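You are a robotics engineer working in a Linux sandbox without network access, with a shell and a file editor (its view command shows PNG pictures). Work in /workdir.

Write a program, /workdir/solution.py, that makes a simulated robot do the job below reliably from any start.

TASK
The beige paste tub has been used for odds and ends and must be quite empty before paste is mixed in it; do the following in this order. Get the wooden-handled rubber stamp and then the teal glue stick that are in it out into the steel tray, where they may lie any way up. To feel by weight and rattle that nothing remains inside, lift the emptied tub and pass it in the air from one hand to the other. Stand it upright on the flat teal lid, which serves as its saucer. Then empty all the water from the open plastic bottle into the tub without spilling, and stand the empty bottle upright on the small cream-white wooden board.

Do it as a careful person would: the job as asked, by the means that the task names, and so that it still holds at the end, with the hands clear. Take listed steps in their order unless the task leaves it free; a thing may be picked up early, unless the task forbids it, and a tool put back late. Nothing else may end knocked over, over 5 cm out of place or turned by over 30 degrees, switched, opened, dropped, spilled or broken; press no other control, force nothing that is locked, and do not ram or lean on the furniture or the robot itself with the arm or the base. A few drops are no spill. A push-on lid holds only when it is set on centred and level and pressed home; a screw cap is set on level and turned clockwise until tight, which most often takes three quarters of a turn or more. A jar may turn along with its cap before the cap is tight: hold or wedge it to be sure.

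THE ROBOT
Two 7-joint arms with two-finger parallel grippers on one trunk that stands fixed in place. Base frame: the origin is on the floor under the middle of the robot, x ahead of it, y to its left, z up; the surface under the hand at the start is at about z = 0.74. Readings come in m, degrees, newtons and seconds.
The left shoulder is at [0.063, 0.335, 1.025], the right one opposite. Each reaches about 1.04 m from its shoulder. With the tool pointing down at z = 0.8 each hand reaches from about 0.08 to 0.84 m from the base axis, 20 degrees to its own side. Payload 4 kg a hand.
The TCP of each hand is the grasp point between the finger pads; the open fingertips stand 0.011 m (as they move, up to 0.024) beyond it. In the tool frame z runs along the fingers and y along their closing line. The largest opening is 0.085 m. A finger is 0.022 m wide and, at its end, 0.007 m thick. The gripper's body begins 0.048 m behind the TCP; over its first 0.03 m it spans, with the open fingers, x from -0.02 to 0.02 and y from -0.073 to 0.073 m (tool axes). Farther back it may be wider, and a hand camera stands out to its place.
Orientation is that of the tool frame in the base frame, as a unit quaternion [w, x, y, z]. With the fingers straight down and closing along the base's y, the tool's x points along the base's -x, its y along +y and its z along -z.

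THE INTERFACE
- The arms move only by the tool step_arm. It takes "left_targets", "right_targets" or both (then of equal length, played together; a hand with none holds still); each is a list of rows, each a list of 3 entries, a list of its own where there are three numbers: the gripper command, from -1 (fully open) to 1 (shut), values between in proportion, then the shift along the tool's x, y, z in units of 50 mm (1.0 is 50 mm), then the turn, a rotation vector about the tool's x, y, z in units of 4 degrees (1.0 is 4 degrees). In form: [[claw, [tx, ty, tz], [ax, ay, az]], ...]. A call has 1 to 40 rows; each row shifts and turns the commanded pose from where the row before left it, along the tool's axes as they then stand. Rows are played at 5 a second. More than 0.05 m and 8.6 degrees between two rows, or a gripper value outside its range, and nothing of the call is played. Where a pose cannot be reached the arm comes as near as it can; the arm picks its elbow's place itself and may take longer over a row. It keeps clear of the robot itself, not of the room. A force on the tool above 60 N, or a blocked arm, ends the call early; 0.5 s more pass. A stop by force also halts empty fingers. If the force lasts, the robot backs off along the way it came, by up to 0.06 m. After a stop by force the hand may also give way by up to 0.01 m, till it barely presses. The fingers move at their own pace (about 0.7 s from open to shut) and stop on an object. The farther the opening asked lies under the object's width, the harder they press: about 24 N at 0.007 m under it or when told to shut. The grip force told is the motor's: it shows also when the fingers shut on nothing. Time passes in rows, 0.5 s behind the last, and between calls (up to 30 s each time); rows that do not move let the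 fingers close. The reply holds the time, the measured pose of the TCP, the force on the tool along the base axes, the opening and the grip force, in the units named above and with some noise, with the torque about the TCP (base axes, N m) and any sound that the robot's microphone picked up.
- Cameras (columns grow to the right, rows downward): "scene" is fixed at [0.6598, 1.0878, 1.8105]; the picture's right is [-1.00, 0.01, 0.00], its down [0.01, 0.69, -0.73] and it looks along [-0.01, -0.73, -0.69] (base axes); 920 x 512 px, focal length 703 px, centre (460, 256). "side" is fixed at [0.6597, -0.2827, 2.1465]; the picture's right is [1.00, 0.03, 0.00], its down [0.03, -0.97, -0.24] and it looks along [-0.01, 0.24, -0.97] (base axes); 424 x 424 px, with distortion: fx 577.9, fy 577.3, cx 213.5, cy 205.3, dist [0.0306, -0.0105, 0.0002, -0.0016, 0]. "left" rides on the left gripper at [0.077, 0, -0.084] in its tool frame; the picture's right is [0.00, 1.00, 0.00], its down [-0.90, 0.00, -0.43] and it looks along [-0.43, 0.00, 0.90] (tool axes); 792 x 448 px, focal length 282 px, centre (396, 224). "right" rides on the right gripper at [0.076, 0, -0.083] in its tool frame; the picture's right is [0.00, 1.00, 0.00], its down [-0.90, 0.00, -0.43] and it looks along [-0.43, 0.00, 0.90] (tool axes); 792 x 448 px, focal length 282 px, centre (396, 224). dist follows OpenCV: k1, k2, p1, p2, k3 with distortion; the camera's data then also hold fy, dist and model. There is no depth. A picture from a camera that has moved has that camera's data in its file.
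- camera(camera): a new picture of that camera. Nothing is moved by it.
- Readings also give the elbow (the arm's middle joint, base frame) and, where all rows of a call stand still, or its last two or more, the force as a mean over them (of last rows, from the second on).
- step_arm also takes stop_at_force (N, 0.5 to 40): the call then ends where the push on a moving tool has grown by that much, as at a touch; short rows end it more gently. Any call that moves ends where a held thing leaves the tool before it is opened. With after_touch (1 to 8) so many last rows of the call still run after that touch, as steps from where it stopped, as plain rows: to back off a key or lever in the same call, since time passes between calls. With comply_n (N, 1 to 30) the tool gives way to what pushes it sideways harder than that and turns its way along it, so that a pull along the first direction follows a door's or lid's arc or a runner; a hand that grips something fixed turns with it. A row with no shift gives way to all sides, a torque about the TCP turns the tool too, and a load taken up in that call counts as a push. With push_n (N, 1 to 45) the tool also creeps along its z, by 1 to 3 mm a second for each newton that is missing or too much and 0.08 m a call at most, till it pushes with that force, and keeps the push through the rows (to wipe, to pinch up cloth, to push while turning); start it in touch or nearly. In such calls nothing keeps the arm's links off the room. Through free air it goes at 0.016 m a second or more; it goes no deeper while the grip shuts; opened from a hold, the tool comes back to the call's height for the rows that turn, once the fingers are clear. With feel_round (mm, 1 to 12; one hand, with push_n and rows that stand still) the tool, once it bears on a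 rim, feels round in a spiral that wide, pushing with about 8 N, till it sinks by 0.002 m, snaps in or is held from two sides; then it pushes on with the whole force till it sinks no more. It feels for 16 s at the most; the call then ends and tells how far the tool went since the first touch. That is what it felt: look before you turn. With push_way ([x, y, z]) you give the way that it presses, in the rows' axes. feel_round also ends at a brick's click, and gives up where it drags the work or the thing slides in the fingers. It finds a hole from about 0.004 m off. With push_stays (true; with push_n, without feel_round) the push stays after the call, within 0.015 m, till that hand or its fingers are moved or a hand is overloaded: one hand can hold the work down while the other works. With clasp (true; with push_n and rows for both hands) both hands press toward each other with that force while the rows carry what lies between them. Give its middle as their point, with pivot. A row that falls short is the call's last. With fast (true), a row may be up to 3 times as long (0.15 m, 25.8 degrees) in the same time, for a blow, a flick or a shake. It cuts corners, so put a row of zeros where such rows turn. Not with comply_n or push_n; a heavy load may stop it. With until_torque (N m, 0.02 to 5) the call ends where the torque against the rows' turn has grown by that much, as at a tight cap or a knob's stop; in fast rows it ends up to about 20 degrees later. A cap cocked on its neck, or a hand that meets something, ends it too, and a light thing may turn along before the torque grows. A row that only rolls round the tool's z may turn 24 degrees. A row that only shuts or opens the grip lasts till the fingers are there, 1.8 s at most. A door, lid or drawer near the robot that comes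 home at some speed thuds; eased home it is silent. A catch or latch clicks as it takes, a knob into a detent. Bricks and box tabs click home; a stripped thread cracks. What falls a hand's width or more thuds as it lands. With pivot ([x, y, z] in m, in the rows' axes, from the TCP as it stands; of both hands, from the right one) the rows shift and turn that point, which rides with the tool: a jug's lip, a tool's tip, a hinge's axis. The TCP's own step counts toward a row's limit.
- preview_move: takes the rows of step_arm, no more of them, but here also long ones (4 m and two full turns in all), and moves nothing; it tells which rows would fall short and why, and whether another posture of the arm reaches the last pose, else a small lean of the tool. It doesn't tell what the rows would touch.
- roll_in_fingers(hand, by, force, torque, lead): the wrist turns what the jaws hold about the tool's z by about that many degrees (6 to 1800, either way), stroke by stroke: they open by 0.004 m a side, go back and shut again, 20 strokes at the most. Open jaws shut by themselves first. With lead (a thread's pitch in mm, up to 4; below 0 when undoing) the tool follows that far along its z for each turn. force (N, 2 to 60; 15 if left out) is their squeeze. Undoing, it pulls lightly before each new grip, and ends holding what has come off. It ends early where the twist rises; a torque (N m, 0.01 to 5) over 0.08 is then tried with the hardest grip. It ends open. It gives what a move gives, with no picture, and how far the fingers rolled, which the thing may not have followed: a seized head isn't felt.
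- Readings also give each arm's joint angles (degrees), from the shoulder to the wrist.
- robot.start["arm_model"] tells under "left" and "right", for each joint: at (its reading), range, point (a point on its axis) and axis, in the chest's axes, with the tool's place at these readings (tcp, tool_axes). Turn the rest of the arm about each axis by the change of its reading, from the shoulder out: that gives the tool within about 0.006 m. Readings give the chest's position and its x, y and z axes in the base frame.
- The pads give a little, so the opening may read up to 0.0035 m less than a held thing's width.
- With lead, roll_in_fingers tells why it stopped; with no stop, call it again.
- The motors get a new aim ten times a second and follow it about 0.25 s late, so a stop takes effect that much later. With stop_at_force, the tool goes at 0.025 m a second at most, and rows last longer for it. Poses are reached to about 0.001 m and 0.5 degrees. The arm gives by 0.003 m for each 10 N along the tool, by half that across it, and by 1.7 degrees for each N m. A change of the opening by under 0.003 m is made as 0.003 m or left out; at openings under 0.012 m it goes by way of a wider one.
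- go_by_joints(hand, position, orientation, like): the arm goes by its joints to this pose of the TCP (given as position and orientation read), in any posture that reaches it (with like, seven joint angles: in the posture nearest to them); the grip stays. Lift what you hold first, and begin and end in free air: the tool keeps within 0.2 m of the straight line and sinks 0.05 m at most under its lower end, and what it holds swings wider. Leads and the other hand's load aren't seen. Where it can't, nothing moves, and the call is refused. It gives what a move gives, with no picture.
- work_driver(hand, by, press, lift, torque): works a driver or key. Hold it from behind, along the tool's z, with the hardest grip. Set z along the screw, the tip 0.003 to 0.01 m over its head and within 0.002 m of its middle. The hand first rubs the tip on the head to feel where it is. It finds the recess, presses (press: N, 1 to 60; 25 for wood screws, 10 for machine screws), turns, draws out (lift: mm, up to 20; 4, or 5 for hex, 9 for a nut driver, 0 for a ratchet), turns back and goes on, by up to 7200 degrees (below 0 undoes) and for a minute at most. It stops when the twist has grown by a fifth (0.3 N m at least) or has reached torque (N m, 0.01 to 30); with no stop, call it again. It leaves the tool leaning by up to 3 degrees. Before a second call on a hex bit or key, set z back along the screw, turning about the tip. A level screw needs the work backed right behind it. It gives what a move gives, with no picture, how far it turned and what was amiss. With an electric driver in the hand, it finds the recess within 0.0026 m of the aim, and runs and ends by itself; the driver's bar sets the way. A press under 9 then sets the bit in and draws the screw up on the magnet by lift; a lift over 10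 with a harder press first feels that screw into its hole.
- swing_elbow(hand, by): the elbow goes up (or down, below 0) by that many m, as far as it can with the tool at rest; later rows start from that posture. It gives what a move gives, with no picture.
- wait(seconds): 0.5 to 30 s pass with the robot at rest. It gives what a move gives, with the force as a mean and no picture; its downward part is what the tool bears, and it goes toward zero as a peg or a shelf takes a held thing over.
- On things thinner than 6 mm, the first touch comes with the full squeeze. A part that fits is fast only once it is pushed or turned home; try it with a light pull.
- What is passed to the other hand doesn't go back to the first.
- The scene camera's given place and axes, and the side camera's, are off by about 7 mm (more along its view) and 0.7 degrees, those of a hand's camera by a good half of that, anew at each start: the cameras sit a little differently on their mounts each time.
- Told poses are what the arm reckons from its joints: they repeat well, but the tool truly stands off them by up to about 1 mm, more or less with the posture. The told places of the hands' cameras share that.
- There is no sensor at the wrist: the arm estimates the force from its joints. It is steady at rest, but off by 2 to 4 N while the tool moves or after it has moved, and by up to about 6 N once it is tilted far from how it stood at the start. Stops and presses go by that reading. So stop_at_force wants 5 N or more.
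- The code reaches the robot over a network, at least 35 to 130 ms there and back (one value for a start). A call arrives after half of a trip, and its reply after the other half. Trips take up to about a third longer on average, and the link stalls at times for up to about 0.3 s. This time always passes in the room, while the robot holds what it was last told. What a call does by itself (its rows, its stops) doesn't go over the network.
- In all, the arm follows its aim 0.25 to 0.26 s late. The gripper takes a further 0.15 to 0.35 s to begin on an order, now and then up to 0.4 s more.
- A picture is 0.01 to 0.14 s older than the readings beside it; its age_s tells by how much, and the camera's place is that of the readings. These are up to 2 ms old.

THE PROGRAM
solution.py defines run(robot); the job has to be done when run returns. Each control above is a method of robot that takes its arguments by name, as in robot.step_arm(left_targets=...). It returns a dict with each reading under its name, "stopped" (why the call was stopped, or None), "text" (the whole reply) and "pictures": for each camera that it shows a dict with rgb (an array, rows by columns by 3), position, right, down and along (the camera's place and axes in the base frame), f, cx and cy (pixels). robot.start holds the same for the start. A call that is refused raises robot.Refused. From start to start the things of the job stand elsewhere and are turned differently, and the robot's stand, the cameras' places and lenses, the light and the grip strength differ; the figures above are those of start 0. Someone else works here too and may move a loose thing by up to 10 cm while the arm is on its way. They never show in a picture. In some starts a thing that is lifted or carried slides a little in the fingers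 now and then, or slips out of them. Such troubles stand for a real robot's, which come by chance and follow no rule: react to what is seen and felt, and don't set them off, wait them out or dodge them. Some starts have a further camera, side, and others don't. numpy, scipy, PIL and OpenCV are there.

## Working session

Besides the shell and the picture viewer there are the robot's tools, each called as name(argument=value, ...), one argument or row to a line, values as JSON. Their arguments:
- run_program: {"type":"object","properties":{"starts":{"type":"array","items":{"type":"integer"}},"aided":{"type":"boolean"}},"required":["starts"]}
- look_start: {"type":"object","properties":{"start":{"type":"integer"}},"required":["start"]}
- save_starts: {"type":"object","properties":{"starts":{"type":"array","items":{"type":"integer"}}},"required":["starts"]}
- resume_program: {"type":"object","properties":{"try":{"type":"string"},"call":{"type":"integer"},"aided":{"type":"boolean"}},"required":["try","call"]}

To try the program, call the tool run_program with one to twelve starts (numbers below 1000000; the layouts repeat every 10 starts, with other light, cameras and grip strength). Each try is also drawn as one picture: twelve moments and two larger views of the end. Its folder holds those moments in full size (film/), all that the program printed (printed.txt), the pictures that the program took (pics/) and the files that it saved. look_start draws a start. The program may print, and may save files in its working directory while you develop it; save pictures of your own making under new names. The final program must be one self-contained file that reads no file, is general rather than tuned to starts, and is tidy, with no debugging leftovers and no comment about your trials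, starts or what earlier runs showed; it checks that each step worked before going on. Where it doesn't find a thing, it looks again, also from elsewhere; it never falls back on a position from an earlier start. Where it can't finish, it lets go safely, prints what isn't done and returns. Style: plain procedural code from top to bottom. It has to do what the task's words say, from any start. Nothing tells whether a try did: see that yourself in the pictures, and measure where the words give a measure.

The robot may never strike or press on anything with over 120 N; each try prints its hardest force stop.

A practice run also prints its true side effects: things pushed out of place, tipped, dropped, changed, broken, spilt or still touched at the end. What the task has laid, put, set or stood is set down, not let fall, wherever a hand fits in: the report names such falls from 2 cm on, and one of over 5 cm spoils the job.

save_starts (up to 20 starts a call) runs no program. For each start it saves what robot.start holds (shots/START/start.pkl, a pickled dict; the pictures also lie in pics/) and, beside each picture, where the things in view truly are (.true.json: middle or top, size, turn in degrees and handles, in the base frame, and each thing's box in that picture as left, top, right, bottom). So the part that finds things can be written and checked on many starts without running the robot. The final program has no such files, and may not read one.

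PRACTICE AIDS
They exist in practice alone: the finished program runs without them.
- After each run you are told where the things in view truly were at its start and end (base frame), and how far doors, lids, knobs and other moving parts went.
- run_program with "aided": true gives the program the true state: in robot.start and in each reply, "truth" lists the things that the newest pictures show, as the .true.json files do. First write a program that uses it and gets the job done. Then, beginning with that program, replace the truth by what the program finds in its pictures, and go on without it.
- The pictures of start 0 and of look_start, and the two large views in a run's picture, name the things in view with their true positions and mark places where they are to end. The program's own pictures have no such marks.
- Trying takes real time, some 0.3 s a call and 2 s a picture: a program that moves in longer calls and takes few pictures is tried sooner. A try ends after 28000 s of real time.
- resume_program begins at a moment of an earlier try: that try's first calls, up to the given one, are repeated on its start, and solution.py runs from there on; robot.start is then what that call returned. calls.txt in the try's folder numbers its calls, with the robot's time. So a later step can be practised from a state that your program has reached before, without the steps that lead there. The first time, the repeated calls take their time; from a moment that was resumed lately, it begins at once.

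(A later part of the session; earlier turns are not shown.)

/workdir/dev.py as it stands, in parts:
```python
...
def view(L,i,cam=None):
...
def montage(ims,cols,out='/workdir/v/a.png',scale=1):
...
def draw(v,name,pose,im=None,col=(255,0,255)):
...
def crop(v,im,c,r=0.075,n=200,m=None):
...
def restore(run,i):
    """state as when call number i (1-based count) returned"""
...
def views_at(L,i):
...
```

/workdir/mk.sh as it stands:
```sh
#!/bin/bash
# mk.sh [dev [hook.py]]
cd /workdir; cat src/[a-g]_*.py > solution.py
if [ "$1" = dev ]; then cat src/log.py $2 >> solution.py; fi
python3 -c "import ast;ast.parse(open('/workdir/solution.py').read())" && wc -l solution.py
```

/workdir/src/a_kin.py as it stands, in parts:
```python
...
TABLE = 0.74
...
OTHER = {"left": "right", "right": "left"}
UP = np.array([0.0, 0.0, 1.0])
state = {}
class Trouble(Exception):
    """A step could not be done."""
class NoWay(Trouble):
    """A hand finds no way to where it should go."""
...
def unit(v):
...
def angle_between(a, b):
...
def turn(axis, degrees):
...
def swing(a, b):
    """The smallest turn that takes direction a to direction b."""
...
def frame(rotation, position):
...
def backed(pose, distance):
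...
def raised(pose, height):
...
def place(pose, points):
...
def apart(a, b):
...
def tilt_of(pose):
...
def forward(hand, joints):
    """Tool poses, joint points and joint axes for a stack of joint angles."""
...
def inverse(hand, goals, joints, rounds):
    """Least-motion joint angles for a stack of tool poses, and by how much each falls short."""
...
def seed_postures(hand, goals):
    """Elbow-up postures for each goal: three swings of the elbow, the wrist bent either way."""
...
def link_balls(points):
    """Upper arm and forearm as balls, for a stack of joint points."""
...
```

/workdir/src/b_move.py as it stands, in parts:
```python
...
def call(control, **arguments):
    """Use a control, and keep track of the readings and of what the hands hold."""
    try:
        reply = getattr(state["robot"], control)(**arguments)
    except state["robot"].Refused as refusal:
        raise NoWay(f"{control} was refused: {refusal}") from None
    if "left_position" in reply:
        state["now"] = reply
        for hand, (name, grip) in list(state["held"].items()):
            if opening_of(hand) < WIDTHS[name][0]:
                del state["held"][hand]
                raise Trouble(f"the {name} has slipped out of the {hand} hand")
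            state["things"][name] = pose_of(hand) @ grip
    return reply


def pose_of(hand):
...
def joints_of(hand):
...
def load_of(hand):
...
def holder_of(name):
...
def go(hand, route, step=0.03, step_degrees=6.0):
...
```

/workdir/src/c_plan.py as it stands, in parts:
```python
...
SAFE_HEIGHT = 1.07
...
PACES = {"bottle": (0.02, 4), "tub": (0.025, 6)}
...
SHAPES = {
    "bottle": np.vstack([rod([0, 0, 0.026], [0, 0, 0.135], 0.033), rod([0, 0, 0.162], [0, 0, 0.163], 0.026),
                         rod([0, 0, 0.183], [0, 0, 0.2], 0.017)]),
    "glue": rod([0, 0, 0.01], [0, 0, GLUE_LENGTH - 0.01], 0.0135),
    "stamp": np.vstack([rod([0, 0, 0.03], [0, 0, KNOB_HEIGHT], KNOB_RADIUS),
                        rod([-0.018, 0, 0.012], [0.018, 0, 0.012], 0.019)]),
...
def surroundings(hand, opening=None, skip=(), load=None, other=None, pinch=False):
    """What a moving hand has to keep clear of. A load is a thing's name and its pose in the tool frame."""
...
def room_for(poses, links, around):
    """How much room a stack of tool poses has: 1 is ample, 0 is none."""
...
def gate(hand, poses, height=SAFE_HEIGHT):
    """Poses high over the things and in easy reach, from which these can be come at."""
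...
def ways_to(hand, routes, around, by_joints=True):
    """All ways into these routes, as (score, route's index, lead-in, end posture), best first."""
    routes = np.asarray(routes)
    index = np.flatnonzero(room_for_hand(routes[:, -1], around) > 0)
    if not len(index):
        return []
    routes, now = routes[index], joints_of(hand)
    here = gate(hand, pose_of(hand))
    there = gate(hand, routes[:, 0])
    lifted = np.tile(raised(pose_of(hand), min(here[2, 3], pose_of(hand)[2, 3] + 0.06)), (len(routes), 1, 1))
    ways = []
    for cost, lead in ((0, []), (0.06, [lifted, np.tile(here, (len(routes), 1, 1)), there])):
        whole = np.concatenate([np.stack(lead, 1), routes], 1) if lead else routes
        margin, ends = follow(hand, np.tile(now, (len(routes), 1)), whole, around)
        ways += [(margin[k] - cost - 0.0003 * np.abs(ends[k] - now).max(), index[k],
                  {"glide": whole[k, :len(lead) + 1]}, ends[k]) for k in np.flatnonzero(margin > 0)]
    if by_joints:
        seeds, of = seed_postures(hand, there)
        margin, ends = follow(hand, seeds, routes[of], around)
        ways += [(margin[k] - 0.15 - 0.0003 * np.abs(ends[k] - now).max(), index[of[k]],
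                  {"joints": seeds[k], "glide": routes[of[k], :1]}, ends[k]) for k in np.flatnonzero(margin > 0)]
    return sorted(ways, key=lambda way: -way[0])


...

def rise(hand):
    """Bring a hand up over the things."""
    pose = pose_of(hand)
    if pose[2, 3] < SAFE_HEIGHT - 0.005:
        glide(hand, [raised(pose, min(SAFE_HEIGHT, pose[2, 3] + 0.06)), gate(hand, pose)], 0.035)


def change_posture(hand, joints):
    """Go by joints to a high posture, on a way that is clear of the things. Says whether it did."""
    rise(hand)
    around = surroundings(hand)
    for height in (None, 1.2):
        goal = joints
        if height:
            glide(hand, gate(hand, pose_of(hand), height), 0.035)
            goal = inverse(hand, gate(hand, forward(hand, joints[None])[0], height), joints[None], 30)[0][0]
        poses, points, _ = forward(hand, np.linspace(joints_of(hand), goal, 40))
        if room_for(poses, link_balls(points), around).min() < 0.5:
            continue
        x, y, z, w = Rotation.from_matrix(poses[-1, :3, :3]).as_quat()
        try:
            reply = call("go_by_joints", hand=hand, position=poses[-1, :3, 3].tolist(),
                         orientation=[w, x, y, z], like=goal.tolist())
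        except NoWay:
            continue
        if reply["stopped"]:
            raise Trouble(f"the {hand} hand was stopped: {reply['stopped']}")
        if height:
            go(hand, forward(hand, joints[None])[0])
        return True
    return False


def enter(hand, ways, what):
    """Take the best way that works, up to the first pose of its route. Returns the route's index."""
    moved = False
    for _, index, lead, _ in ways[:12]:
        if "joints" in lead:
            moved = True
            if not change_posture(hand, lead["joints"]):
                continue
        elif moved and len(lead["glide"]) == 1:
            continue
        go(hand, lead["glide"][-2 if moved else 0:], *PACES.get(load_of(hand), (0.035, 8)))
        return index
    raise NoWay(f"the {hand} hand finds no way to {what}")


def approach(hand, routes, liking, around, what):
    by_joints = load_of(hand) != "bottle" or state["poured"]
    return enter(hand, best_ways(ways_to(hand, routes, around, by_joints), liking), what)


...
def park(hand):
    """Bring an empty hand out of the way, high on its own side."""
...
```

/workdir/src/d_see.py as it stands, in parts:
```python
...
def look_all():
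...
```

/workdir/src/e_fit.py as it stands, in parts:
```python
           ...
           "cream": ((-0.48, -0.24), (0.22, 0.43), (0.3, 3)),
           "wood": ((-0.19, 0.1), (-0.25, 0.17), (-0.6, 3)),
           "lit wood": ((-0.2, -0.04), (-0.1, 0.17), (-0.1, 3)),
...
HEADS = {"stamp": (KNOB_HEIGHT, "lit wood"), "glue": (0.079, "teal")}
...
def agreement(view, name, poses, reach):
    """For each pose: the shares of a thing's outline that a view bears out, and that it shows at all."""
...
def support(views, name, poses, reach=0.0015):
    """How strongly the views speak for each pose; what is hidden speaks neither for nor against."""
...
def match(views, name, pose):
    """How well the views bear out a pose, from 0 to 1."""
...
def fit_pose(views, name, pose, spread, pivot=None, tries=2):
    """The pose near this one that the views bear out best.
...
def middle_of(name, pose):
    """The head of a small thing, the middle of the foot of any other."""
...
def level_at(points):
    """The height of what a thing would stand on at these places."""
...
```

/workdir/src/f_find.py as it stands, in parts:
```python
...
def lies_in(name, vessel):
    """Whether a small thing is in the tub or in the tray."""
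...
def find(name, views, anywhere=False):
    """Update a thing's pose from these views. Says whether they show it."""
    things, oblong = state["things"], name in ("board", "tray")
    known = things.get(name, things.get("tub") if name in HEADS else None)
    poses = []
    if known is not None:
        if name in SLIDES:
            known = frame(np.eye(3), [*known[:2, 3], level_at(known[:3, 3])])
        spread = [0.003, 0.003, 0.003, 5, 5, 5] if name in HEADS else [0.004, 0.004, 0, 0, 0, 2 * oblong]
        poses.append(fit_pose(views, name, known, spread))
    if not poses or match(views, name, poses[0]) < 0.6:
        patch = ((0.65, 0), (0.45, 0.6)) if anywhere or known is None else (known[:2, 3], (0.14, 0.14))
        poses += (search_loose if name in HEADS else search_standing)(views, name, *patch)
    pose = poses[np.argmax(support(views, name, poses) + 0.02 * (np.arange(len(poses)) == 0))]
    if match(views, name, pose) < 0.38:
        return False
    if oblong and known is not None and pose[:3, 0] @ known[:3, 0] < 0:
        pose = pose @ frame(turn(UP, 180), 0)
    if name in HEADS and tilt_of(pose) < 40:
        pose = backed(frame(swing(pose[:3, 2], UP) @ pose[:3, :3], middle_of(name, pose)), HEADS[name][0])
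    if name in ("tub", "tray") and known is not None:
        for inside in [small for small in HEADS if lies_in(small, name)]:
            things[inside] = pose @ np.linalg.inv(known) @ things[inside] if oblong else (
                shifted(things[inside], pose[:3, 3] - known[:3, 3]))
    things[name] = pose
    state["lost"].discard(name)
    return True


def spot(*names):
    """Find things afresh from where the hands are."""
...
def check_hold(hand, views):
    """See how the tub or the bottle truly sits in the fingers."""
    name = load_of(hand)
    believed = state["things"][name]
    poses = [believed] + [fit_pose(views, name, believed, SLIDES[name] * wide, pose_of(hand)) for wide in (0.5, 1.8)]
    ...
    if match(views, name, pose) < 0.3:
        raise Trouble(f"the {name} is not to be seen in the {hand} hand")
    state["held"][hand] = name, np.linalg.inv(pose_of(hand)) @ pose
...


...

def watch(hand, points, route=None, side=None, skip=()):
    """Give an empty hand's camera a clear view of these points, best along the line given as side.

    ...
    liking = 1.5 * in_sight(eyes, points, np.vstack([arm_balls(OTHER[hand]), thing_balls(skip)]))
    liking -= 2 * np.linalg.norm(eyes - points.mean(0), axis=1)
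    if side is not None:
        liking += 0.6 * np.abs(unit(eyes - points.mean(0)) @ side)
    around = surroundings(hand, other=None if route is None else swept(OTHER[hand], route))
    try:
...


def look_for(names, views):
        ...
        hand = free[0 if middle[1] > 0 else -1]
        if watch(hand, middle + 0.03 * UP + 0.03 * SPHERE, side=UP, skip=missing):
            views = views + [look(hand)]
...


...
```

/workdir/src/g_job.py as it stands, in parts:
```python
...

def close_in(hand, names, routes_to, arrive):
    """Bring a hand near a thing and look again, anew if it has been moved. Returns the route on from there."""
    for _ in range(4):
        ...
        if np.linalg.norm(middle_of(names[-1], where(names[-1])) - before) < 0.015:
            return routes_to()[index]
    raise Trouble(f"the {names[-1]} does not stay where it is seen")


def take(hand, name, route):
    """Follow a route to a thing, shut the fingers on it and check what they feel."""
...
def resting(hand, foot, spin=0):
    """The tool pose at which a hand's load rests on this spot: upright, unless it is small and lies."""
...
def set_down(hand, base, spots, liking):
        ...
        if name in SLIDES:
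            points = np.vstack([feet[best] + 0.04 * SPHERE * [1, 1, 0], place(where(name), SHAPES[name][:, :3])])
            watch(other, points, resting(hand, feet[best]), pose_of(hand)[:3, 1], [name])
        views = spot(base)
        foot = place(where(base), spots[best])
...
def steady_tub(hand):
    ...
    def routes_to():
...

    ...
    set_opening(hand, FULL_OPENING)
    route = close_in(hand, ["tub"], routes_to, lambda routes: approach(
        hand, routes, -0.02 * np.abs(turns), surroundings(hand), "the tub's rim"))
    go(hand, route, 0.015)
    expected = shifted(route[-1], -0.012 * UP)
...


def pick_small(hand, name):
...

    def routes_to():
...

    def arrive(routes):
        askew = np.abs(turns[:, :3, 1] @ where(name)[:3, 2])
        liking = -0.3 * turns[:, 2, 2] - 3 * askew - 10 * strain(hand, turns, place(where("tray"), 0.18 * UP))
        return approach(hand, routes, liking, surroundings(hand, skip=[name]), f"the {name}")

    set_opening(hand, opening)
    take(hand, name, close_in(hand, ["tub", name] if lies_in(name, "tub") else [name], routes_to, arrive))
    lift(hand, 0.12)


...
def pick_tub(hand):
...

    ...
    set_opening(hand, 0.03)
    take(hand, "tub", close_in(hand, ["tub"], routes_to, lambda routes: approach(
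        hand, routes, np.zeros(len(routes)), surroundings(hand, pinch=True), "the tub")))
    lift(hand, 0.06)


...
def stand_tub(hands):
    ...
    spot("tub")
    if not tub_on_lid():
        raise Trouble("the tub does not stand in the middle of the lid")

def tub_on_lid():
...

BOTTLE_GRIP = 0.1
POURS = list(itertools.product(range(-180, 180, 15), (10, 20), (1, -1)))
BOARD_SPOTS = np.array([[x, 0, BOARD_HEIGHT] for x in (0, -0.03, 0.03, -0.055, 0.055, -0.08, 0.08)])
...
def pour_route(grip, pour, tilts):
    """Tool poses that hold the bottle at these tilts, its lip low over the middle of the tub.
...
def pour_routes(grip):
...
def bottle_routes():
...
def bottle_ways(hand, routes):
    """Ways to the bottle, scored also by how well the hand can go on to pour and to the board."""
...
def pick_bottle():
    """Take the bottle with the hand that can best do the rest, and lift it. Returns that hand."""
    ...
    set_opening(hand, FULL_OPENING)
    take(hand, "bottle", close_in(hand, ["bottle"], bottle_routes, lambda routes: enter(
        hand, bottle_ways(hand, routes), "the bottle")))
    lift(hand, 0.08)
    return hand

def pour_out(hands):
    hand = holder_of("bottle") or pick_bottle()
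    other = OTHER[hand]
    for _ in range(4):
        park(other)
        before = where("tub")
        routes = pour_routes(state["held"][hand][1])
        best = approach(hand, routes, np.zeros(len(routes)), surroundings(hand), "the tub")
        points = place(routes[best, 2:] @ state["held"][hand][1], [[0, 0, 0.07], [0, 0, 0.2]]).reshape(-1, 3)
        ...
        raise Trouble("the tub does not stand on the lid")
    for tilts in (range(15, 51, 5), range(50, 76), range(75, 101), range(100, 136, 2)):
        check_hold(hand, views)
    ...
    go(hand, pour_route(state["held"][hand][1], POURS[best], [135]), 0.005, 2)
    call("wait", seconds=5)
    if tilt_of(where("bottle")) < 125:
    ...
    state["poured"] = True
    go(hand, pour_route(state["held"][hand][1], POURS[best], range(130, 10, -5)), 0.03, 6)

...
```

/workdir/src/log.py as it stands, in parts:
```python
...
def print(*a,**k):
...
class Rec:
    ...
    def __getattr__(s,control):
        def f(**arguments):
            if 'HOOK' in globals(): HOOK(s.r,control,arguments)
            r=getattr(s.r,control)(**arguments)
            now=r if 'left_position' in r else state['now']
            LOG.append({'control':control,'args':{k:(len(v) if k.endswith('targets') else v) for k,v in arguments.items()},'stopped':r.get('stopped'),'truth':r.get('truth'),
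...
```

```bash
cd /workdir && python3 - <<'E'
p='src/c_plan.py'; s=open(p).read()
a=s.index('def rise(hand)'); b=s.index('def approach(')
s=s[:a]+'''def change_posture(hand, joints):
    """Rise, then go by joints to a high posture, if that way is short and clear. Says whether it did."""
    pose, around = pose_of(hand), surroundings(hand)
    for height in (SAFE_HEIGHT, 1.2):
        ends = np.array([joints_of(hand), joints])
        high = gate(hand, forward(hand, ends)[0], height)
        ends = inverse(hand, high, ends, 30)[0]
        poses, points, _ = forward(hand, np.linspace(*ends, 40))
        astray = apart(poses[:, None], np.linspace(*high, 40)).min(1).max()
        sunk = high[:, 2, 3].min() - poses[:, 2, 3].min()
        if astray > 0.18 or sunk > 0.04 or room_for(poses, link_balls(points), around).min() < 0.5:
            continue
        go(hand, [raised(pose, min(height, pose[2, 3] + 0.06)), high[0]])
        x, y, z, w = Rotation.from_matrix(high[1, :3, :3]).as_quat()
        stopped = call("go_by_joints", hand=hand, position=high[1, :3, 3].tolist(),
                       orientation=[w, x, y, z], like=ends[1].tolist())["stopped"]
        if stopped:
            raise Trouble(f"the {hand} hand was stopped: {stopped}")
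        go(hand, forward(hand, joints[None])[0])
        return True
    return False


def enter(hand, ways, what):
    """Take the best way that works, up to the first pose of its route. Returns the route's index."""
    for _, index, lead, _ in ways:
        if "joints" not in lead or change_posture(hand, lead["joints"]):
            go(hand, lead["glide"], *PACES.get(load_of(hand), (0.035, 8)))
            return index
    raise NoWay(f"the {hand} hand finds no way to {what}")


'''+s[b:]
s=s.replace('''margin[k] - 0.15 - 0.0003 * np.abs(ends[k] - now).max(), index[of[k]],''','''margin[k] - cost - 0.0003 * np.abs(ends[k] - now).max(), index[of[k]],''')
s=s.replace('''    if by_joints:
        seeds, of = seed_postures(hand, there)
''','''    if by_joints:
        cost = 0.6 if load_of(hand) else 0.2
        seeds, of = seed_postures(hand, there)
''')
open(p,'w').write(s)

p='src/b_move.py'; s=open(p).read()
s=s.replace('raise NoWay(f"{control} was refused','raise NoWay(f"{control} was refused')
open(p,'w').write(s)

p='src/g_job.py'; s=open(p).read()
s=s.replace("BOTTLE_GRIP = 0.1\n","BOTTLE_GRIP = 0.115\n")
a=s.index("            points = np.vstack([feet[best]"); b=s.index("        views = spot(base)")
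s=s[:a]+'''            watch(other, feet[best] + SHAPES[name][:, :3] + 0.015 * UP, pose_of(hand)[:3, 1], [name], resting(hand, feet[best]))
'''+s[b:]
a=s.index('def pour_out'); b=s.index('    if not tub_on_lid():\n        raise Trouble("the tub does not stand on the lid")')
s=s[:a]+'''def pour_out(hands):
    def arrive(routes):
        return approach(hand, routes, np.zeros(len(routes)), surroundings(hand), "the tub")

    hand = holder_of("bottle") or pick_bottle()
    park(OTHER[hand])
    pour = POURS[close_in(["lid", "tub"], lambda: pour_routes(state["held"][hand][1]), arrive)]
'''+s[b:]
a=s.index('    for tilts in (range(15'); b=s.index('    call("wait", seconds=5)')
s=s[:a]+'''    for tilts in (range(15, 51, 5), range(50, 76), range(75, 101), range(100, 136, 2), [135]):
        check_hold(hand, look_all())
        go(hand, pour_route(state["held"][hand][1], pour, tilts), 0.012, 5.5)
'''+s[b:]
s=s.replace("POURS[best], range(130","pour, range(130")
s=s.replace('''def close_in(hand, names, routes_to, arrive):
    """Bring a hand near a thing and look again, anew if it has been moved. Returns the route on from there."""''','''def close_in(names, routes_to, arrive):
    """Arrive near the last of these things and look again, anew if it has been moved. Returns the route's index."""''')
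s=s.replace("            return routes_to()[index]\n","            return index\n")
s=s.replace('''    route = close_in(hand, ["tub"], routes_to, lambda routes: approach(
        hand, routes, -0.02 * np.abs(turns), surroundings(hand), "the tub's rim"))
''','''    best = close_in(["tub"], routes_to, lambda routes: approach(
        hand, routes, -0.02 * np.abs(turns), surroundings(hand), "the tub's rim"))
    route = routes_to()[best]
''')
s=s.replace('''    take(hand, name, close_in(hand, ["tub", name] if lies_in(name, "tub") else [name], routes_to, arrive))
''','''    best = close_in(["tub", name] if lies_in(name, "tub") else [name], routes_to, arrive)
    take(hand, name, routes_to()[best])
''')
s=s.replace('''    take(hand, "tub", close_in(hand, ["tub"], routes_to, lambda routes: approach(
        hand, routes, np.zeros(len(routes)), surroundings(hand, pinch=True), "the tub")))
''','''    best = close_in(["tub"], routes_to, lambda routes: approach(
        hand, routes, np.zeros(len(routes)), surroundings(hand, pinch=True), "the tub"))
    take(hand, "tub", routes_to()[best])
''')
s=s.replace('''    take(hand, "bottle", close_in(hand, ["bottle"], bottle_routes, lambda routes: enter(
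        hand, bottle_ways(hand, routes), "the bottle")))
''','''    best = close_in(["bottle"], bottle_routes, lambda routes: enter(hand, bottle_ways(hand, routes), "the bottle"))
    take(hand, "bottle", bottle_routes()[best])
''')
s=s.replace('''        liking = -0.3 * turns[:, 2, 2] - 3 * askew''','''        liking = -0.3 * turns[:, 2, 2] - 3 * askew''')
open(p,'w').write(s)

p='src/f_find.py'; s=open(p).read()
s=s.replace("def watch(hand, points, route=None, side=None, skip=()):","def watch(hand, points, side, skip, route=None):")
s=s.replace('''    liking -= 2 * np.linalg.norm(eyes - points.mean(0), axis=1)
    if side is not None:
        liking += 0.6 * np.abs(unit(eyes - points.mean(0)) @ side)
''','''    liking += 0.6 * np.abs(unit(eyes - points.mean(0)) @ side) - 2 * np.linalg.norm(eyes - points.mean(0), axis=1)
''')
s=s.replace("side=UP, skip=missing)","UP, missing)")
s=s.replace("        raise Trouble(f\"the {name} is not to be seen in the {hand} hand\")","        return")
open(p,'w').write(s)
p='src/log.py'; s=open(p).read()
s=s.replace('''            r=getattr(s.r,control)(**arguments)
''','''            try: r=getattr(s.r,control)(**arguments)
            except s.r.Refused as e: print('REFUSED',control,e); raise
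''')
open(p,'w').write(s)
E
./mk.sh dev
```

```text
1555 solution.py
```

run_program(
  starts=[37,31,32,33,35,36,38],
  aided=true,
)

```text
start 37: the program ran to its end; ended at 326 s after 160 calls; force stops 0; side effects: none; picture: runs/013_start37/film.png
truly, at the start (base frame, m): rubber stamp middle [0.694, -0.063, 0.791], turned -142.0 degrees; steel tray top [0.536, 0.218, 0.744], turned -166.0 degrees; glue stick middle [0.654, -0.095, 0.808], turned -139.0 degrees; paste tub middle [0.682, -0.071, 0.778], turned -140.0 degrees; tub lid middle [0.402, -0.011, 0.746], turned 27.0 degrees; water bottle middle [0.769, -0.273, 0.846], turned 76.0 degrees; primed board middle [0.962, 0.236, 0.744], turned -152.0 degrees; steel tray middle [0.536, 0.218, 0.753], turned -166.0 degrees
truly, at the end (base frame, m): rubber stamp middle [0.477, 0.2, 0.783], turned -99.0 degrees; steel tray top [0.536, 0.218, 0.744], turned -166.0 degrees; glue stick middle [0.533, 0.238, 0.792], turned -109.0 degrees; paste tub middle [0.402, -0.012, 0.791], turned -19.0 degrees; tub lid middle [0.402, -0.011, 0.746], turned 27.0 degrees; water bottle middle [0.958, 0.236, 0.854], turned 154.0 degrees; primed board middle [0.962, 0.236, 0.744], turned -152.0 degrees; sponge middle [0.481, -0.452, 0.756]; paper ball middle [0.453, -0.551, 0.755]; paper ball middle [0.579, -0.367, 0.757]

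start 31: the program ran to its end; ended at 302 s after 160 calls; force stops 0; side effects: none; picture: runs/013_start31/film.png
truly, at the start (base frame, m): rubber stamp middle [0.623, -0.063, 0.791], turned -142.0 degrees; steel tray top [0.466, 0.218, 0.744], turned -166.0 degrees; glue stick middle [0.583, -0.095, 0.808], turned -139.0 degrees; paste tub middle [0.611, -0.071, 0.778], turned -140.0 degrees; tub lid middle [0.448, -0.133, 0.746], turned -5.0 degrees; water bottle middle [0.528, -0.288, 0.846], turned 46.0 degrees; primed board middle [0.88, 0.132, 0.744], turned 29.0 degrees; steel tray middle [0.466, 0.218, 0.753], turned -166.0 degrees; pot sharpener middle [0.532, 0.232, 0.76], turned -135.0 degrees; ruler middle [0.611, 0.28, 0.764], turned -112.0 degrees
truly, at the end (base frame, m): rubber stamp middle [0.388, 0.194, 0.783], turned -84.0 degrees; steel tray top [0.466, 0.218, 0.744], turned -166.0 degrees; glue stick middle [0.454, 0.218, 0.792], turned -95.0 degrees; paste tub middle [0.448, -0.133, 0.791], turned -51.0 degrees; tub lid middle [0.448, -0.133, 0.746], turned -5.0 degrees; water bottle middle [0.877, 0.128, 0.855], turned 10.0 degrees; primed board middle [0.88, 0.132, 0.744], turned 29.0 degrees; sponge middle [0.41, -0.452, 0.756]; paper ball middle [0.383, -0.551, 0.755]; paper ball middle [0.509, -0.367, 0.757]; practice sheet middle [0.593, -0.494, 0.74], its own corners [[0.615, -0.368, 0.74], [0.467, -0.516, 0.74], [0.571, -0.621, 0.74], [0.72, -0.472, 0.74]], 100% lying open; pot sharpener middle [0.532, 0.232, 0.76], turned -135.0 degrees; steel tray middle [0.466, 0.218, 0.753], turned -166.0 degrees; ruler middle [0.611, 0.28, 0.764], turned -112.0 degrees
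truly, parts that move: shavings drawer slides from 0 (shut) to 46 (open) mm: 0 at the start, 0 to 0 on the way, 0 at the end

start 32: the program ran to its end; ended at 306 s after 158 calls; force stops 0; side effects: none; picture: runs/013_start32/film.png
truly, at the start (base frame, m): rubber stamp middle [0.694, -0.063, 0.791], turned -142.0 degrees; steel tray top [0.536, 0.218, 0.744], turned -166.0 degrees; glue stick middle [0.654, -0.095, 0.808], turned -139.0 degrees; paste tub middle [0.682, -0.071, 0.778], turned -140.0 degrees; tub lid middle [0.501, -0.102, 0.746], turned 33.0 degrees; water bottle middle [0.677, -0.263, 0.846], turned 96.0 degrees; primed board middle [0.952, 0.233, 0.744], turned -142.0 degrees; steel tray middle [0.536, 0.218, 0.753], turned -166.0 degrees; pot sharpener middle [0.603, 0.231, 0.76], turned -135.0 degrees; paper ball middle [0.579, -0.367, 0.757]; ruler middle [0.681, 0.28, 0.764], turned -112.0 degrees
truly, at the end (base frame, m): rubber stamp middle [0.468, 0.199, 0.783], turned -98.0 degrees; steel tray top [0.536, 0.218, 0.744], turned -166.0 degrees; glue stick middle [0.537, 0.22, 0.792], turned -110.0 degrees; paste tub middle [0.501, -0.101, 0.791], turned 25.0 degrees; tub lid middle [0.501, -0.102, 0.746], turned 33.0 degrees; water bottle middle [0.953, 0.234, 0.854], turned 120.0 degrees; primed board middle [0.952, 0.233, 0.744], turned -142.0 degrees; sponge middle [0.481, -0.453, 0.756]; paper ball middle [0.453, -0.551, 0.755]; paper ball middle [0.579, -0.367, 0.757]

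start 33: the program ran to its end; ended at 316 s after 169 calls; force stops 0; side effects: none; picture: runs/013_start33/film.png
truly, at the start (base frame, m): rubber stamp middle [0.623, -0.063, 0.791], turned -142.0 degrees; steel tray top [0.466, 0.218, 0.744], turned -166.0 degrees; glue stick middle [0.583, -0.095, 0.808], turned -139.0 degrees; paste tub middle [0.611, -0.071, 0.778], turned -140.0 degrees; tub lid middle [0.475, -0.147, 0.746], turned 146.0 degrees; water bottle middle [0.619, -0.253, 0.846], turned -138.0 degrees; primed board middle [0.873, 0.148, 0.744], turned -50.0 degrees; paper ball middle [0.509, -0.367, 0.757]
truly, at the end (base frame, m): rubber stamp middle [0.398, 0.198, 0.783], turned -83.0 degrees; steel tray top [0.466, 0.218, 0.744], turned -166.0 degrees; glue stick middle [0.467, 0.216, 0.792], turned -95.0 degrees; paste tub middle [0.475, -0.148, 0.791], turned -36.0 degrees; tub lid middle [0.475, -0.147, 0.746], turned 146.0 degrees; water bottle middle [0.874, 0.146, 0.855], turned -161.0 degrees; primed board middle [0.873, 0.148, 0.744], turned -50.0 degrees; sponge middle [0.41, -0.453, 0.756]; paper ball middle [0.383, -0.551, 0.755]; paper ball middle [0.509, -0.367, 0.757]; practice sheet middle [0.593, -0.494, 0.74], its own corners [[0.615, -0.368, 0.74], [0.467, -0.516, 0.74], [0.571, -0.621, 0.74], [0.72, -0.472, 0.74]], 100% lying open; pot sharpener middle [0.532, 0.231, 0.76], turned -135.0 degrees; steel tray middle [0.466, 0.218, 0.753], turned -166.0 degrees; ruler middle [0.611, 0.28, 0.764], turned -112.0 degrees; sharpener crank middle [0.443, -0.759, 0.801], turned to 0.0 degrees (shut 0.0, open 360.0)
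truly, parts that move: sharpener crank turns from 0 (shut) to 360 (open) degrees: 0 at the start, 0 to 0 on the way, 0 at the end; shavings drawer slides from 0 (shut) to 46 (open) mm: 0 at the start, 0 to 0 on the way, 0 at the end

start 35: the program ran to its end; ended at 334 s after 165 calls; force stops 0; side effects: none; picture: runs/013_start35/film.png
truly, at the start (base frame, m): rubber stamp middle [0.623, -0.063, 0.791], turned -142.0 degrees; steel tray top [0.466, 0.218, 0.744], turned -166.0 degrees; glue stick middle [0.583, -0.095, 0.808], turned -139.0 degrees; paste tub middle [0.611, -0.071, 0.778], turned -140.0 degrees; tub lid middle [0.325, -0.006, 0.746], turned 76.0 degrees; water bottle middle [0.585, -0.233, 0.846], turned -95.0 degrees; primed board middle [0.905, 0.136, 0.744], turned -33.0 degrees; steel tray middle [0.466, 0.218, 0.753], turned -166.0 degrees; pot sharpener middle [0.532, 0.232, 0.76], turned -135.0 degrees; ruler middle [0.611, 0.28, 0.764], turned -112.0 degrees; paper ball middle [0.509, -0.367, 0.757]
truly, at the end (base frame, m): rubber stamp middle [0.396, 0.198, 0.783], turned -85.0 degrees; steel tray top [0.466, 0.218, 0.744], turned -166.0 degrees; glue stick middle [0.467, 0.217, 0.792], turned -49.0 degrees; paste tub middle [0.325, -0.006, 0.791], turned -83.0 degrees; tub lid middle [0.325, -0.006, 0.746], turned 76.0 degrees; water bottle middle [0.904, 0.138, 0.855], turned -100.0 degrees; primed board middle [0.905, 0.136, 0.744], turned -33.0 degrees; sponge middle [0.41, -0.452, 0.756]; paper ball middle [0.383, -0.551, 0.755]; paper ball middle [0.509, -0.367, 0.757]; practice sheet middle [0.593, -0.494, 0.74], its own corners [[0.615, -0.368, 0.74], [0.467, -0.516, 0.74], [0.571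, -0.621, 0.74], [0.72, -0.472, 0.74]], 100% lying open; pot sharpener middle [0.532, 0.232, 0.76], turned -135.0 degrees; sharpener crank middle [0.443, -0.759, 0.801], turned to 0.0 degrees (shut 0.0, open 360.0); steel tray middle [0.466, 0.218, 0.753], turned -166.0 degrees; ruler middle [0.611, 0.28, 0.764], turned -112.0 degrees; shavings drawer middle [0.485, -0.71, 0.763], slid to 0.0 (shut 0.0, open 0.046)
truly, parts that move: sharpener crank turns from 0 (shut) to 360 (open) degrees: 0 at the start, 0 to 0 on the way, 0 at the end; shavings drawer slides from 0 (shut) to 46 (open) mm: 0 at the start, 0 to 0 on the way, 0 at the end

start 36: the program ran to its end; ended at 314 s after 160 calls; force stops 0; side effects: none; picture: runs/013_start36/film.png
truly, at the start (base frame, m): rubber stamp middle [0.623, -0.134, 0.791], turned -142.0 degrees; steel tray top [0.466, 0.147, 0.744], turned -166.0 degrees; glue stick middle [0.583, -0.166, 0.808], turned -139.0 degrees; paste tub middle [0.611, -0.141, 0.778], turned -140.0 degrees; tub lid middle [0.367, -0.124, 0.746], turned 31.0 degrees; water bottle middle [0.628, -0.351, 0.846], turned 36.0 degrees; primed board middle [0.904, 0.069, 0.744], turned 64.0 degrees; pot sharpener middle [0.532, 0.161, 0.76], turned -135.0 degrees; steel tray middle [0.466, 0.147, 0.753], turned -166.0 degrees; ruler middle [0.611, 0.209, 0.764], turned -112.0 degrees
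truly, at the end (base frame, m): rubber stamp middle [0.416, 0.131, 0.783], turned -87.0 degrees; steel tray top [0.466, 0.147, 0.744], turned -166.0 degrees; glue stick middle [0.468, 0.171, 0.792], turned -76.0 degrees; paste tub middle [0.369, -0.125, 0.791], turned -39.0 degrees; tub lid middle [0.367, -0.124, 0.746], turned 31.0 degrees; water bottle middle [0.903, 0.072, 0.855], turned 60.0 degrees; primed board middle [0.904, 0.069, 0.744], turned 64.0 degrees; sponge middle [0.41, -0.523, 0.756]; paper ball middle [0.509, -0.438, 0.757]; paper ball middle [0.383, -0.622, 0.755]; practice sheet middle [0.593, -0.565, 0.74], its own corners [[0.615, -0.438, 0.74], [0.467, -0.587, 0.74], [0.571, -0.691, 0.74], [0.72, -0.543, 0.74]], 100% lying open

start 38: the program ran to its end; ended at 311 s after 162 calls; force stops 0; side effects: none; picture: runs/013_start38/film.png
truly, at the start (base frame, m): rubber stamp middle [0.659, -0.098, 0.791], turned -142.0 degrees; steel tray top [0.501, 0.183, 0.744], turned -166.0 degrees; glue stick middle [0.619, -0.13, 0.808], turned -139.0 degrees; paste tub middle [0.647, -0.106, 0.778], turned -140.0 degrees; tub lid middle [0.491, -0.171, 0.746], turned 80.0 degrees; water bottle middle [0.722, -0.306, 0.846], turned -38.0 degrees; primed board middle [0.808, 0.098, 0.744], turned 54.0 degrees; steel tray middle [0.501, 0.183, 0.753], turned -166.0 degrees; pot sharpener middle [0.568, 0.196, 0.76], turned -135.0 degrees; ruler middle [0.646, 0.244, 0.764], turned -112.0 degrees
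truly, at the end (base frame, m): rubber stamp middle [0.452, 0.166, 0.783], turned -99.0 degrees; steel tray top [0.501, 0.183, 0.744], turned -166.0 degrees; glue stick middle [0.506, 0.205, 0.792], turned -94.0 degrees; paste tub middle [0.49, -0.171, 0.791], turned -120.0 degrees; tub lid middle [0.491, -0.171, 0.746], turned 80.0 degrees; water bottle middle [0.809, 0.098, 0.855], turned -28.0 degrees; primed board middle [0.808, 0.098, 0.744], turned 54.0 degrees; sponge middle [0.446, -0.488, 0.756]; paper ball middle [0.418, -0.587, 0.755]; paper ball middle [0.544, -0.402, 0.757]; practice sheet middle [0.629, -0.53, 0.74], its own corners [[0.651, -0.403, 0.74], [0.502, -0.551, 0.74], [0.607, -0.656, 0.74], [0.755, -0.508, 0.74]], 100% lying open
```

```bash
cd /workdir && cat > summ.py <<'E'
import sys,re,glob,numpy as np
for d in sorted(sum([glob.glob('runs/'+a+'*') for a in sys.argv[1:]],[])):
    T=open(d+'/out.txt').read().split('\n'); o=[]; q={}
    for l in T:
        m=re.search(r'\[(\d+) .*(find|hold) (\w+) ',l)
        if m:
            k=m[2][0]+m[3][:3]; qq=re.findall(r'(?:q|->)(\d\.\d\d)',l)
            if 'False' in l: o.append(f'{m[1]}:MISS {m[3]}'); continue
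            if qq: q[k]=min(q.get(k,1),float(qq[-1]))
            e=re.search(r'(\d+)d ERR \[(.*)\] true tilt (\w+)',l)
            if e:
                v=eval(e[2]); dt=abs(int(e[1])-int(e[3])) if e[3]!='None' else 0
                if np.abs(v).max()>5 or (m[2]=='hold' and dt>4): o.append(f'{m[1]}:{k} err{list(v)} tilt{e[1]}/{e[3]}')
            b=re.search(r'by (\d+)mm (\d+)d',l)
            if b and (int(b[1])>8 or int(b[2])>5): o.append(f'{m[1]}:{k} slid {b[1]}mm {b[2]}d')
        m=re.search(r'\[(\d+) .*touch \w+ (\S+)mm calls (\d+)',l)
        if m and (abs(float(m[2]))>5.5 or m[3]!='1'): o.append(f'{m[1]}:touch {m[2]}/{m[3]}')
        m=re.search(r'\[(\d+) .*enter \w+ (.*) n\d+ k\d+ s(\S+) (\w) ',l)
        if m and (m[4]=='J' or (float(m[3])<0.5)): o.append(f'{m[1]}:{m[2]} s{m[3]} {m[4]}')
        if 'Trying' in l or 'STOP' in l or 'SOUND' in l or 'Not done' in l or 'REFUS' in l: o.append(l.split(' ')[0][1:]+':'+l.split('] ',1)[1][:90])
    hand=re.findall(r'take (\w)\w+ (\w)',''.join(T))
    print(d[5:],' '.join(a+b for a,b in hand),'|',' '.join(f'{k}{v:.2f}'[:4]+f'{v:.2f}'[1:] for k,v in q.items() if v<0.5),'|','; '.join(o))
E
python3 summ.py 013
```

```text
013_start31 rs rg rt lt rb | fbot.48 fsta.32 hbot.46 | 43:fglu err[0, 1, 8] tilt0/0; 55:touch 7.2/3
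013_start32 rs rg rt lt lb | fsta.39 hbot.47 | 
013_start33 rs rg rt lt rb | fsta.45 hbot.37 | 9:its place of rest s0.74 J; 21:the stamp s0.74 J; 33:its place of rest s0.77 J; 49:fglu err[-1, 4, 13] tilt0/0; 61:touch 12.5/3; 92:its place of rest s0.78 J
013_start35 rs rg rt lt lb | fsta.48 hbot.38 | 90:a view s2.06 J; 111:the bottle s2.76 J
013_start36 rs rg rt lt lb | fbot.45 fsta.47 hbot.44 | 43:fglu err[-1, 2, 8] tilt0/0; 55:touch 18.5/3; 60:fglu err[-2, -1, 6] tilt0/0
013_start37 rs rg rt lt lb | hbot.47 | 43:fglu err[-1, -2, 6] tilt0/0; 55:touch 5.3/3
013_start38 rs rg rt lt rb | flid.43 ftub.48 fbot.44 fsta.45 | 
```

```bash
cd /workdir && cat > u5.py <<'E'
from dev import *
import re
def holds(run,name): return [int(m[1]) for m in re.finditer(r'\[(\d+) .*hold '+name,open(f'runs/{run}/out.txt').read())]
def finds(run,name): return [int(m[1]) for m in re.finditer(r'\[(\d+) .*find '+name,open(f'runs/{run}/out.txt').read())]
def after(run,i):
    """state just after the computing that followed call i"""
    L=restore(run,i)
    if i<len(L['log']):
        e=L['log'][i]; state['things']=dict(e['things'])
    return L
if __name__=='__main__':
  ims=[];B=[]
  for run in ('013_start33','013_start35','013_start31'):
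    for i in np.array(holds(run,'bottle'))[[3,6]]:
        L=after(run,i); p=state['things']['bottle']; h=holder_of('bottle'); V=views_at(L,i)
        print(run,i,[agreement(v,'bottle',p[None],0.001)[:,0].round(2).tolist() for v in V])
        for v in V:
            if v['camera']==h: ims.append(draw(v,'bottle',p)[:,246:546])
    for i in finds(run,'stamp')[1:3]:
        L=after(run,i); p=state['things']['stamp']; V=views_at(L,i)
        v=min(V,key=lambda v:np.linalg.norm(v['pose'][:3,3]-p[:3,3])); B.append(crop(v,draw(v,'stamp',p),place(p,UP*0.035),0.05,300,448))
  montage(ims+B,6)
E
python3 u5.py
```

```text
013_start33 141 [[0.25, 0.72], [0.58, 1.0], [0.21, 0.93]]
013_start33 157 [[0.52, 0.88], [0.35, 1.0], [0.43, 0.81]]
013_start35 137 [[0.56, 1.0], [0.12, 0.14], [0.27, 0.92]]
013_start35 153 [[0.56, 1.0], [0.68, 0.86], [0.62, 0.9]]
013_start31 132 [[0.0, 0.0], [0.6, 1.0], [0.23, 0.9]]
013_start31 148 [[0.44, 0.77], [0.61, 1.0], [0.42, 0.89]]
```

View /workdir/v/a.png

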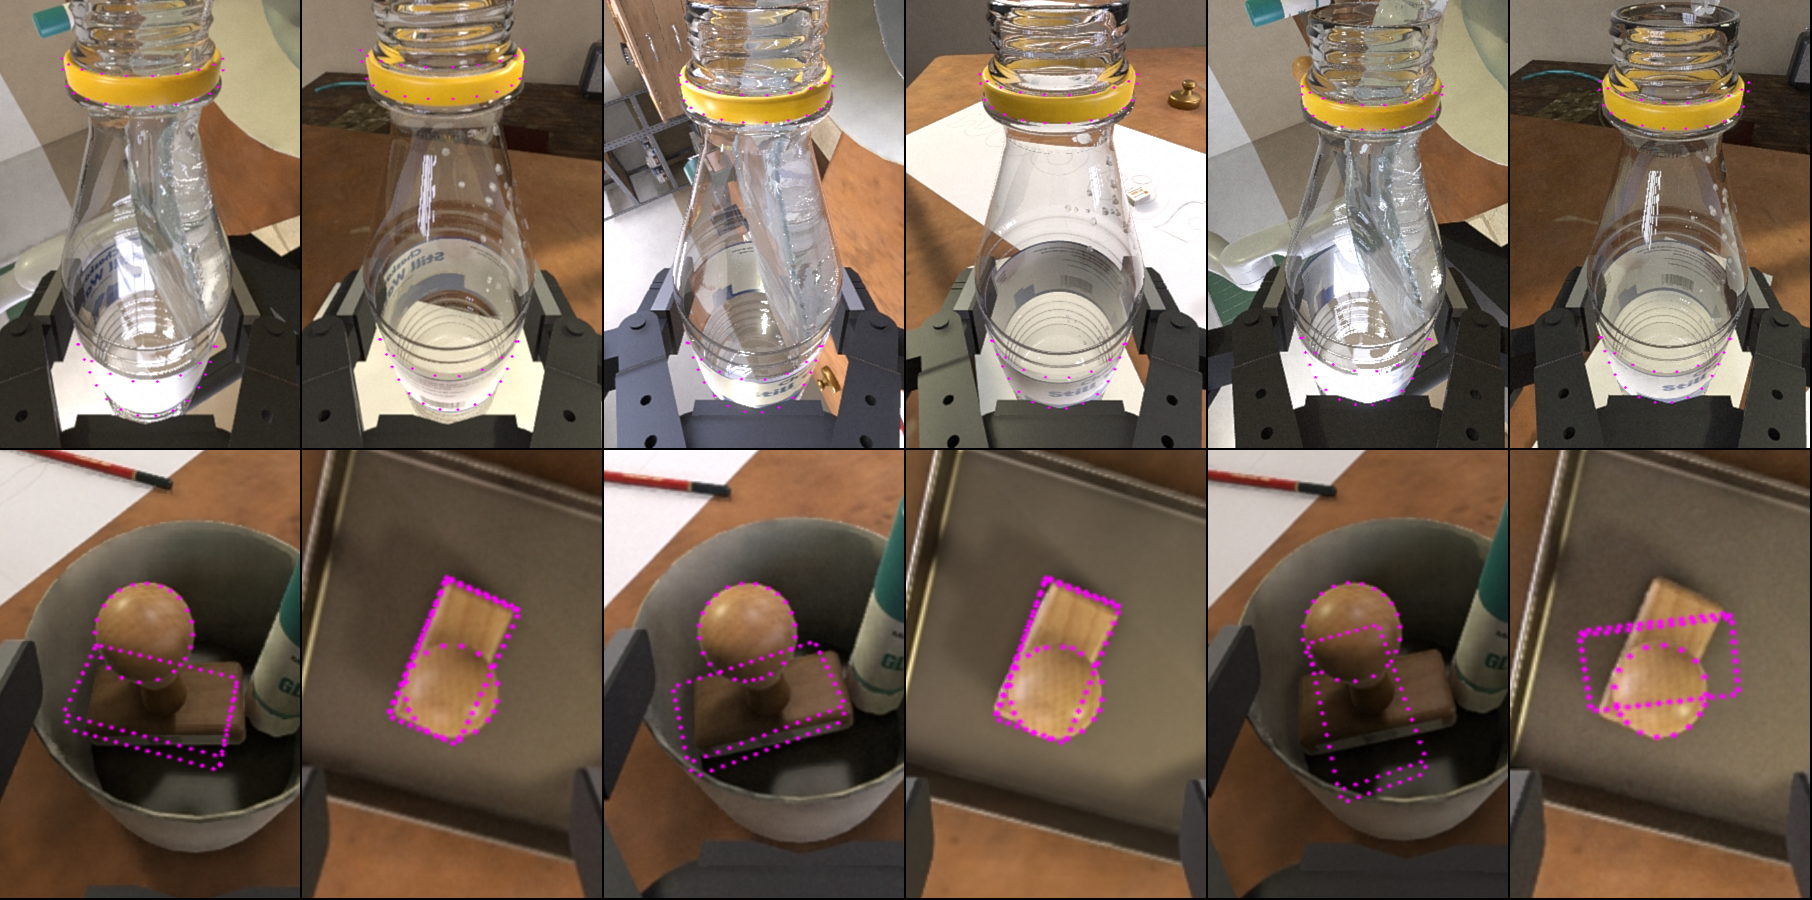

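```bash
cd /workdir && python3 - <<'E'
p='src/e_fit.py'; s=open(p).read()
s=s.replace('''"wood": ((-0.19, 0.1), (-0.25, 0.17), (-0.6, 3)),''','''"wood": ((-0.19, 0.14), (-0.25, 0.17), (-1.3, 3)),''')
s+='''

def stood_up(views, name, pose, wedged):
    """The best upright pose of a small thing near this one, on the floor under it unless it may be wedged."""
    height, head = HEADS[name][0], middle_of(name, pose)
    if not wedged:
        eye = min((view["pose"][:3, 3] for view in views), key=lambda eye: np.linalg.norm(eye - head))
        head = eye + (head - eye) * (max(level_at(head), TABLE + 0.003) + height - eye[2]) / (head[2] - eye[2])
    poses = np.array([backed(frame(turn(UP, yaw), head), height) for yaw in range(0, 180, 10)])
    pose = poses[np.argmax(support(views, name, poses, 0.003))]
    return fit_pose(views, name, pose, [0.003, 0.003, 0.004 * wedged, 0, 0, 6])
'''
open(p,'w').write(s)
p='src/f_find.py'; s=open(p).read()
s=s.replace('''    if match(views, name, pose) < 0.38:
        return False
''','''    if name in HEADS and tilt_of(pose) < 45:
        upright = stood_up(views, name, pose, not any(lies_in(small, "tray") for small in HEADS))
        pose = upright if np.dot(support(views, name, [upright, pose]), [1, -0.6]) > 0 else pose
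    if match(views, name, pose) < (0.3 if known is not None and apart(pose, known) < 0.015 else 0.38):
        return False
''')
s=s.replace('''    if name in HEADS and tilt_of(pose) < 40:
        pose = backed(frame(swing(pose[:3, 2], UP) @ pose[:3, :3], middle_of(name, pose)), HEADS[name][0])
''','')
open(p,'w').write(s)
E
cat > u6.py <<'E'
from u5 import *
for run in sys.argv[1:]:
    o=[]
    for name in ('stamp','glue'):
        for i in finds(run,name)[1:]:
            L=restore(run,i); V=views_at(L,i); state['things']['tub']=L['log'][i]['things']['tub']
            ok=find(name,V); p=state['things'][name]; t=tru(L,i-1,name)
            d=middle_of(name,p)-t['handles'][0] if name=='stamp' else place(p,UP*t['size'][2]/2)-t['centre']
            o.append(f"{name[0]}{'' if ok else 'MISS'}{(d*1000).round().astype(int).tolist()}{tilt_of(p):.0f}d q{match(V,name,p):.2f}")
    print(run[4:],' '.join(o),flush=True)
E
(python3 u6.py 013_start31 013_start32 013_start33 013_start35 011_start20 & python3 u6.py 013_start36 013_start37 013_start38 011_start29 011_start24; wait) | cut -c1-200
```

```text
start31 s[-1, -1, 1]0d q0.48 s[-1, 16, -55]178d q0.42 g[0, -2, -1]0d q0.71 g[2, -2, 0]0d q0.63
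start36 s[-1, 1, -2]0d q0.54 s[-2, -1, 1]0d q0.49 g[-2, 0, -1]0d q0.65 g[-1, -2, 0]0d q0.64
start32 s[-1, 0, -1]0d q0.65 s[1, -1, 1]0d q0.51 g[0, 0, -1]0d q0.68 g[0, 0, 0]0d q0.72
start37 s[-1, -1, 1]0d q0.55 s[0, -1, 1]0d q0.50 g[1, 0, -1]0d q0.62 g[0, 0, 0]0d q0.68
start33 s[0, 0, 0]0d q0.60 s[0, -1, 1]0d q0.48 g[0, -1, -1]0d q0.68 g[1, -2, 0]0d q0.68
start38 s[1, 1, 2]0d q0.57 s[0, 1, 1]0d q0.47 g[1, 0, -1]0d q0.71 g[0, 1, -1]0d q0.70 g[0, 0, 0]0d q0.68
start35 s[-1, -1, 0]0d q0.58 s[0, 0, 1]0d q0.48 g[0, -1, -1]0d q0.68 g[0, 0, -1]0d q0.73 g[0, -1, 0]0d q0.71
start29 s[0, 1, 1]0d q0.52 s[0, 1, 1]0d q0.49 g[0, 2, -1]0d q0.66 g[0, 2, -1]0d q0.65 g[-1, 0, 0]0d q0.66
start20 s[0, 1, 0]0d q0.58 s[-1, 1, 1]0d q0.49 g[0, 0, -1]0d q0.71 g[-1, 1, -1]0d q0.66 g[0, 1, 0]0d q0.69
start24 s[-1, 0, -1]0d q0.48 s[-1, -1, 1]0d q0.47 s[0, 2, 1]0d q0.47 g[-1, -1, -1]0d q0.69 g[0, -1, 0]0d q0.67 g[-1, 0, 0]0d q0.66
```

```bash
cd /workdir && cat > u7.py <<'E'
from u5 import *
import time
name=sys.argv[1]; rng=np.random.default_rng(1); t0=time.time(); n=0
for run in sys.argv[2:]:
    o=[]
    for i in holds(run,name):
        L=after(run,i); V=views_at(L,i); h=holder_of(name); T=pose_of(h); p0=state['things'][name]; t=tru(L,i-1,name)
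        for big in (0,1,1):
            ch=frame(turn([0,1,0],big*rng.uniform(-25,25)),big*rng.uniform(-1,1,3)*([0.02,0,0.008] if name=='bottle' else [0.01,0,0.012]))
            state['things'][name]=T@ch@np.linalg.inv(T)@p0; check_hold(h,V); p=state['things'][name]; n+=1
            e=np.linalg.norm(place(p,UP*t['size'][2]/2)-t['centre'])*1000; a=angle_between(p[:3,2],p0[:3,2])
            if e>6 or a>4: o.append(f"{i}{'*'*big}:{e:.0f}mm/{a:.0f}d q{match(V,name,p):.2f}({match(V,name,p0):.2f})")
    print(run[4:],' '.join(o),flush=True)
print(n,(time.time()-t0)/n)
E
(python3 u7.py bottle 013_start3{1,2,3,5,6,7,8} > o0.txt & python3 u7.py tub 013_start3{1,2,3,5,6,7,8} > o1.txt; wait; cat o0.txt o1.txt) | cut -c1-330
```

```text
start31 128*:6mm/4d q0.45(0.52) 144*:10mm/5d q0.47(0.57)
start32 
start33 141*:18mm/2d q0.13(0.43) 141*:17mm/9d q0.17(0.43)
start35 137*:5mm/30d q0.31(0.46) 141*:6mm/4d q0.38(0.38)
start36 128*:13mm/23d q0.41(0.54) 136*:15mm/22d q0.37(0.48) 136*:14mm/9d q0.49(0.48) 153*:16mm/20d q0.06(0.46)
start37 136*:14mm/21d q0.38(0.47) 136*:21mm/11d q0.36(0.47) 148*:14mm/8d q0.58(0.52) 148*:21mm/12d q0.61(0.52)
start38 138*:7mm/4d q0.48(0.51) 138*:6mm/5d q0.57(0.51) 146*:40mm/32d q0.32(0.61) 150*:7mm/3d q0.52(0.51) 150*:6mm/3d q0.48(0.51) 155*:29mm/43d q0.42(0.50) 155*:18mm/44d q0.38(0.50)
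168 0.5427766357149396
start31 
start32 
start33 
start35 
start36 
start37 
start38 80*:2mm/7d q0.74(0.80)
105 0.7264092740558442
```

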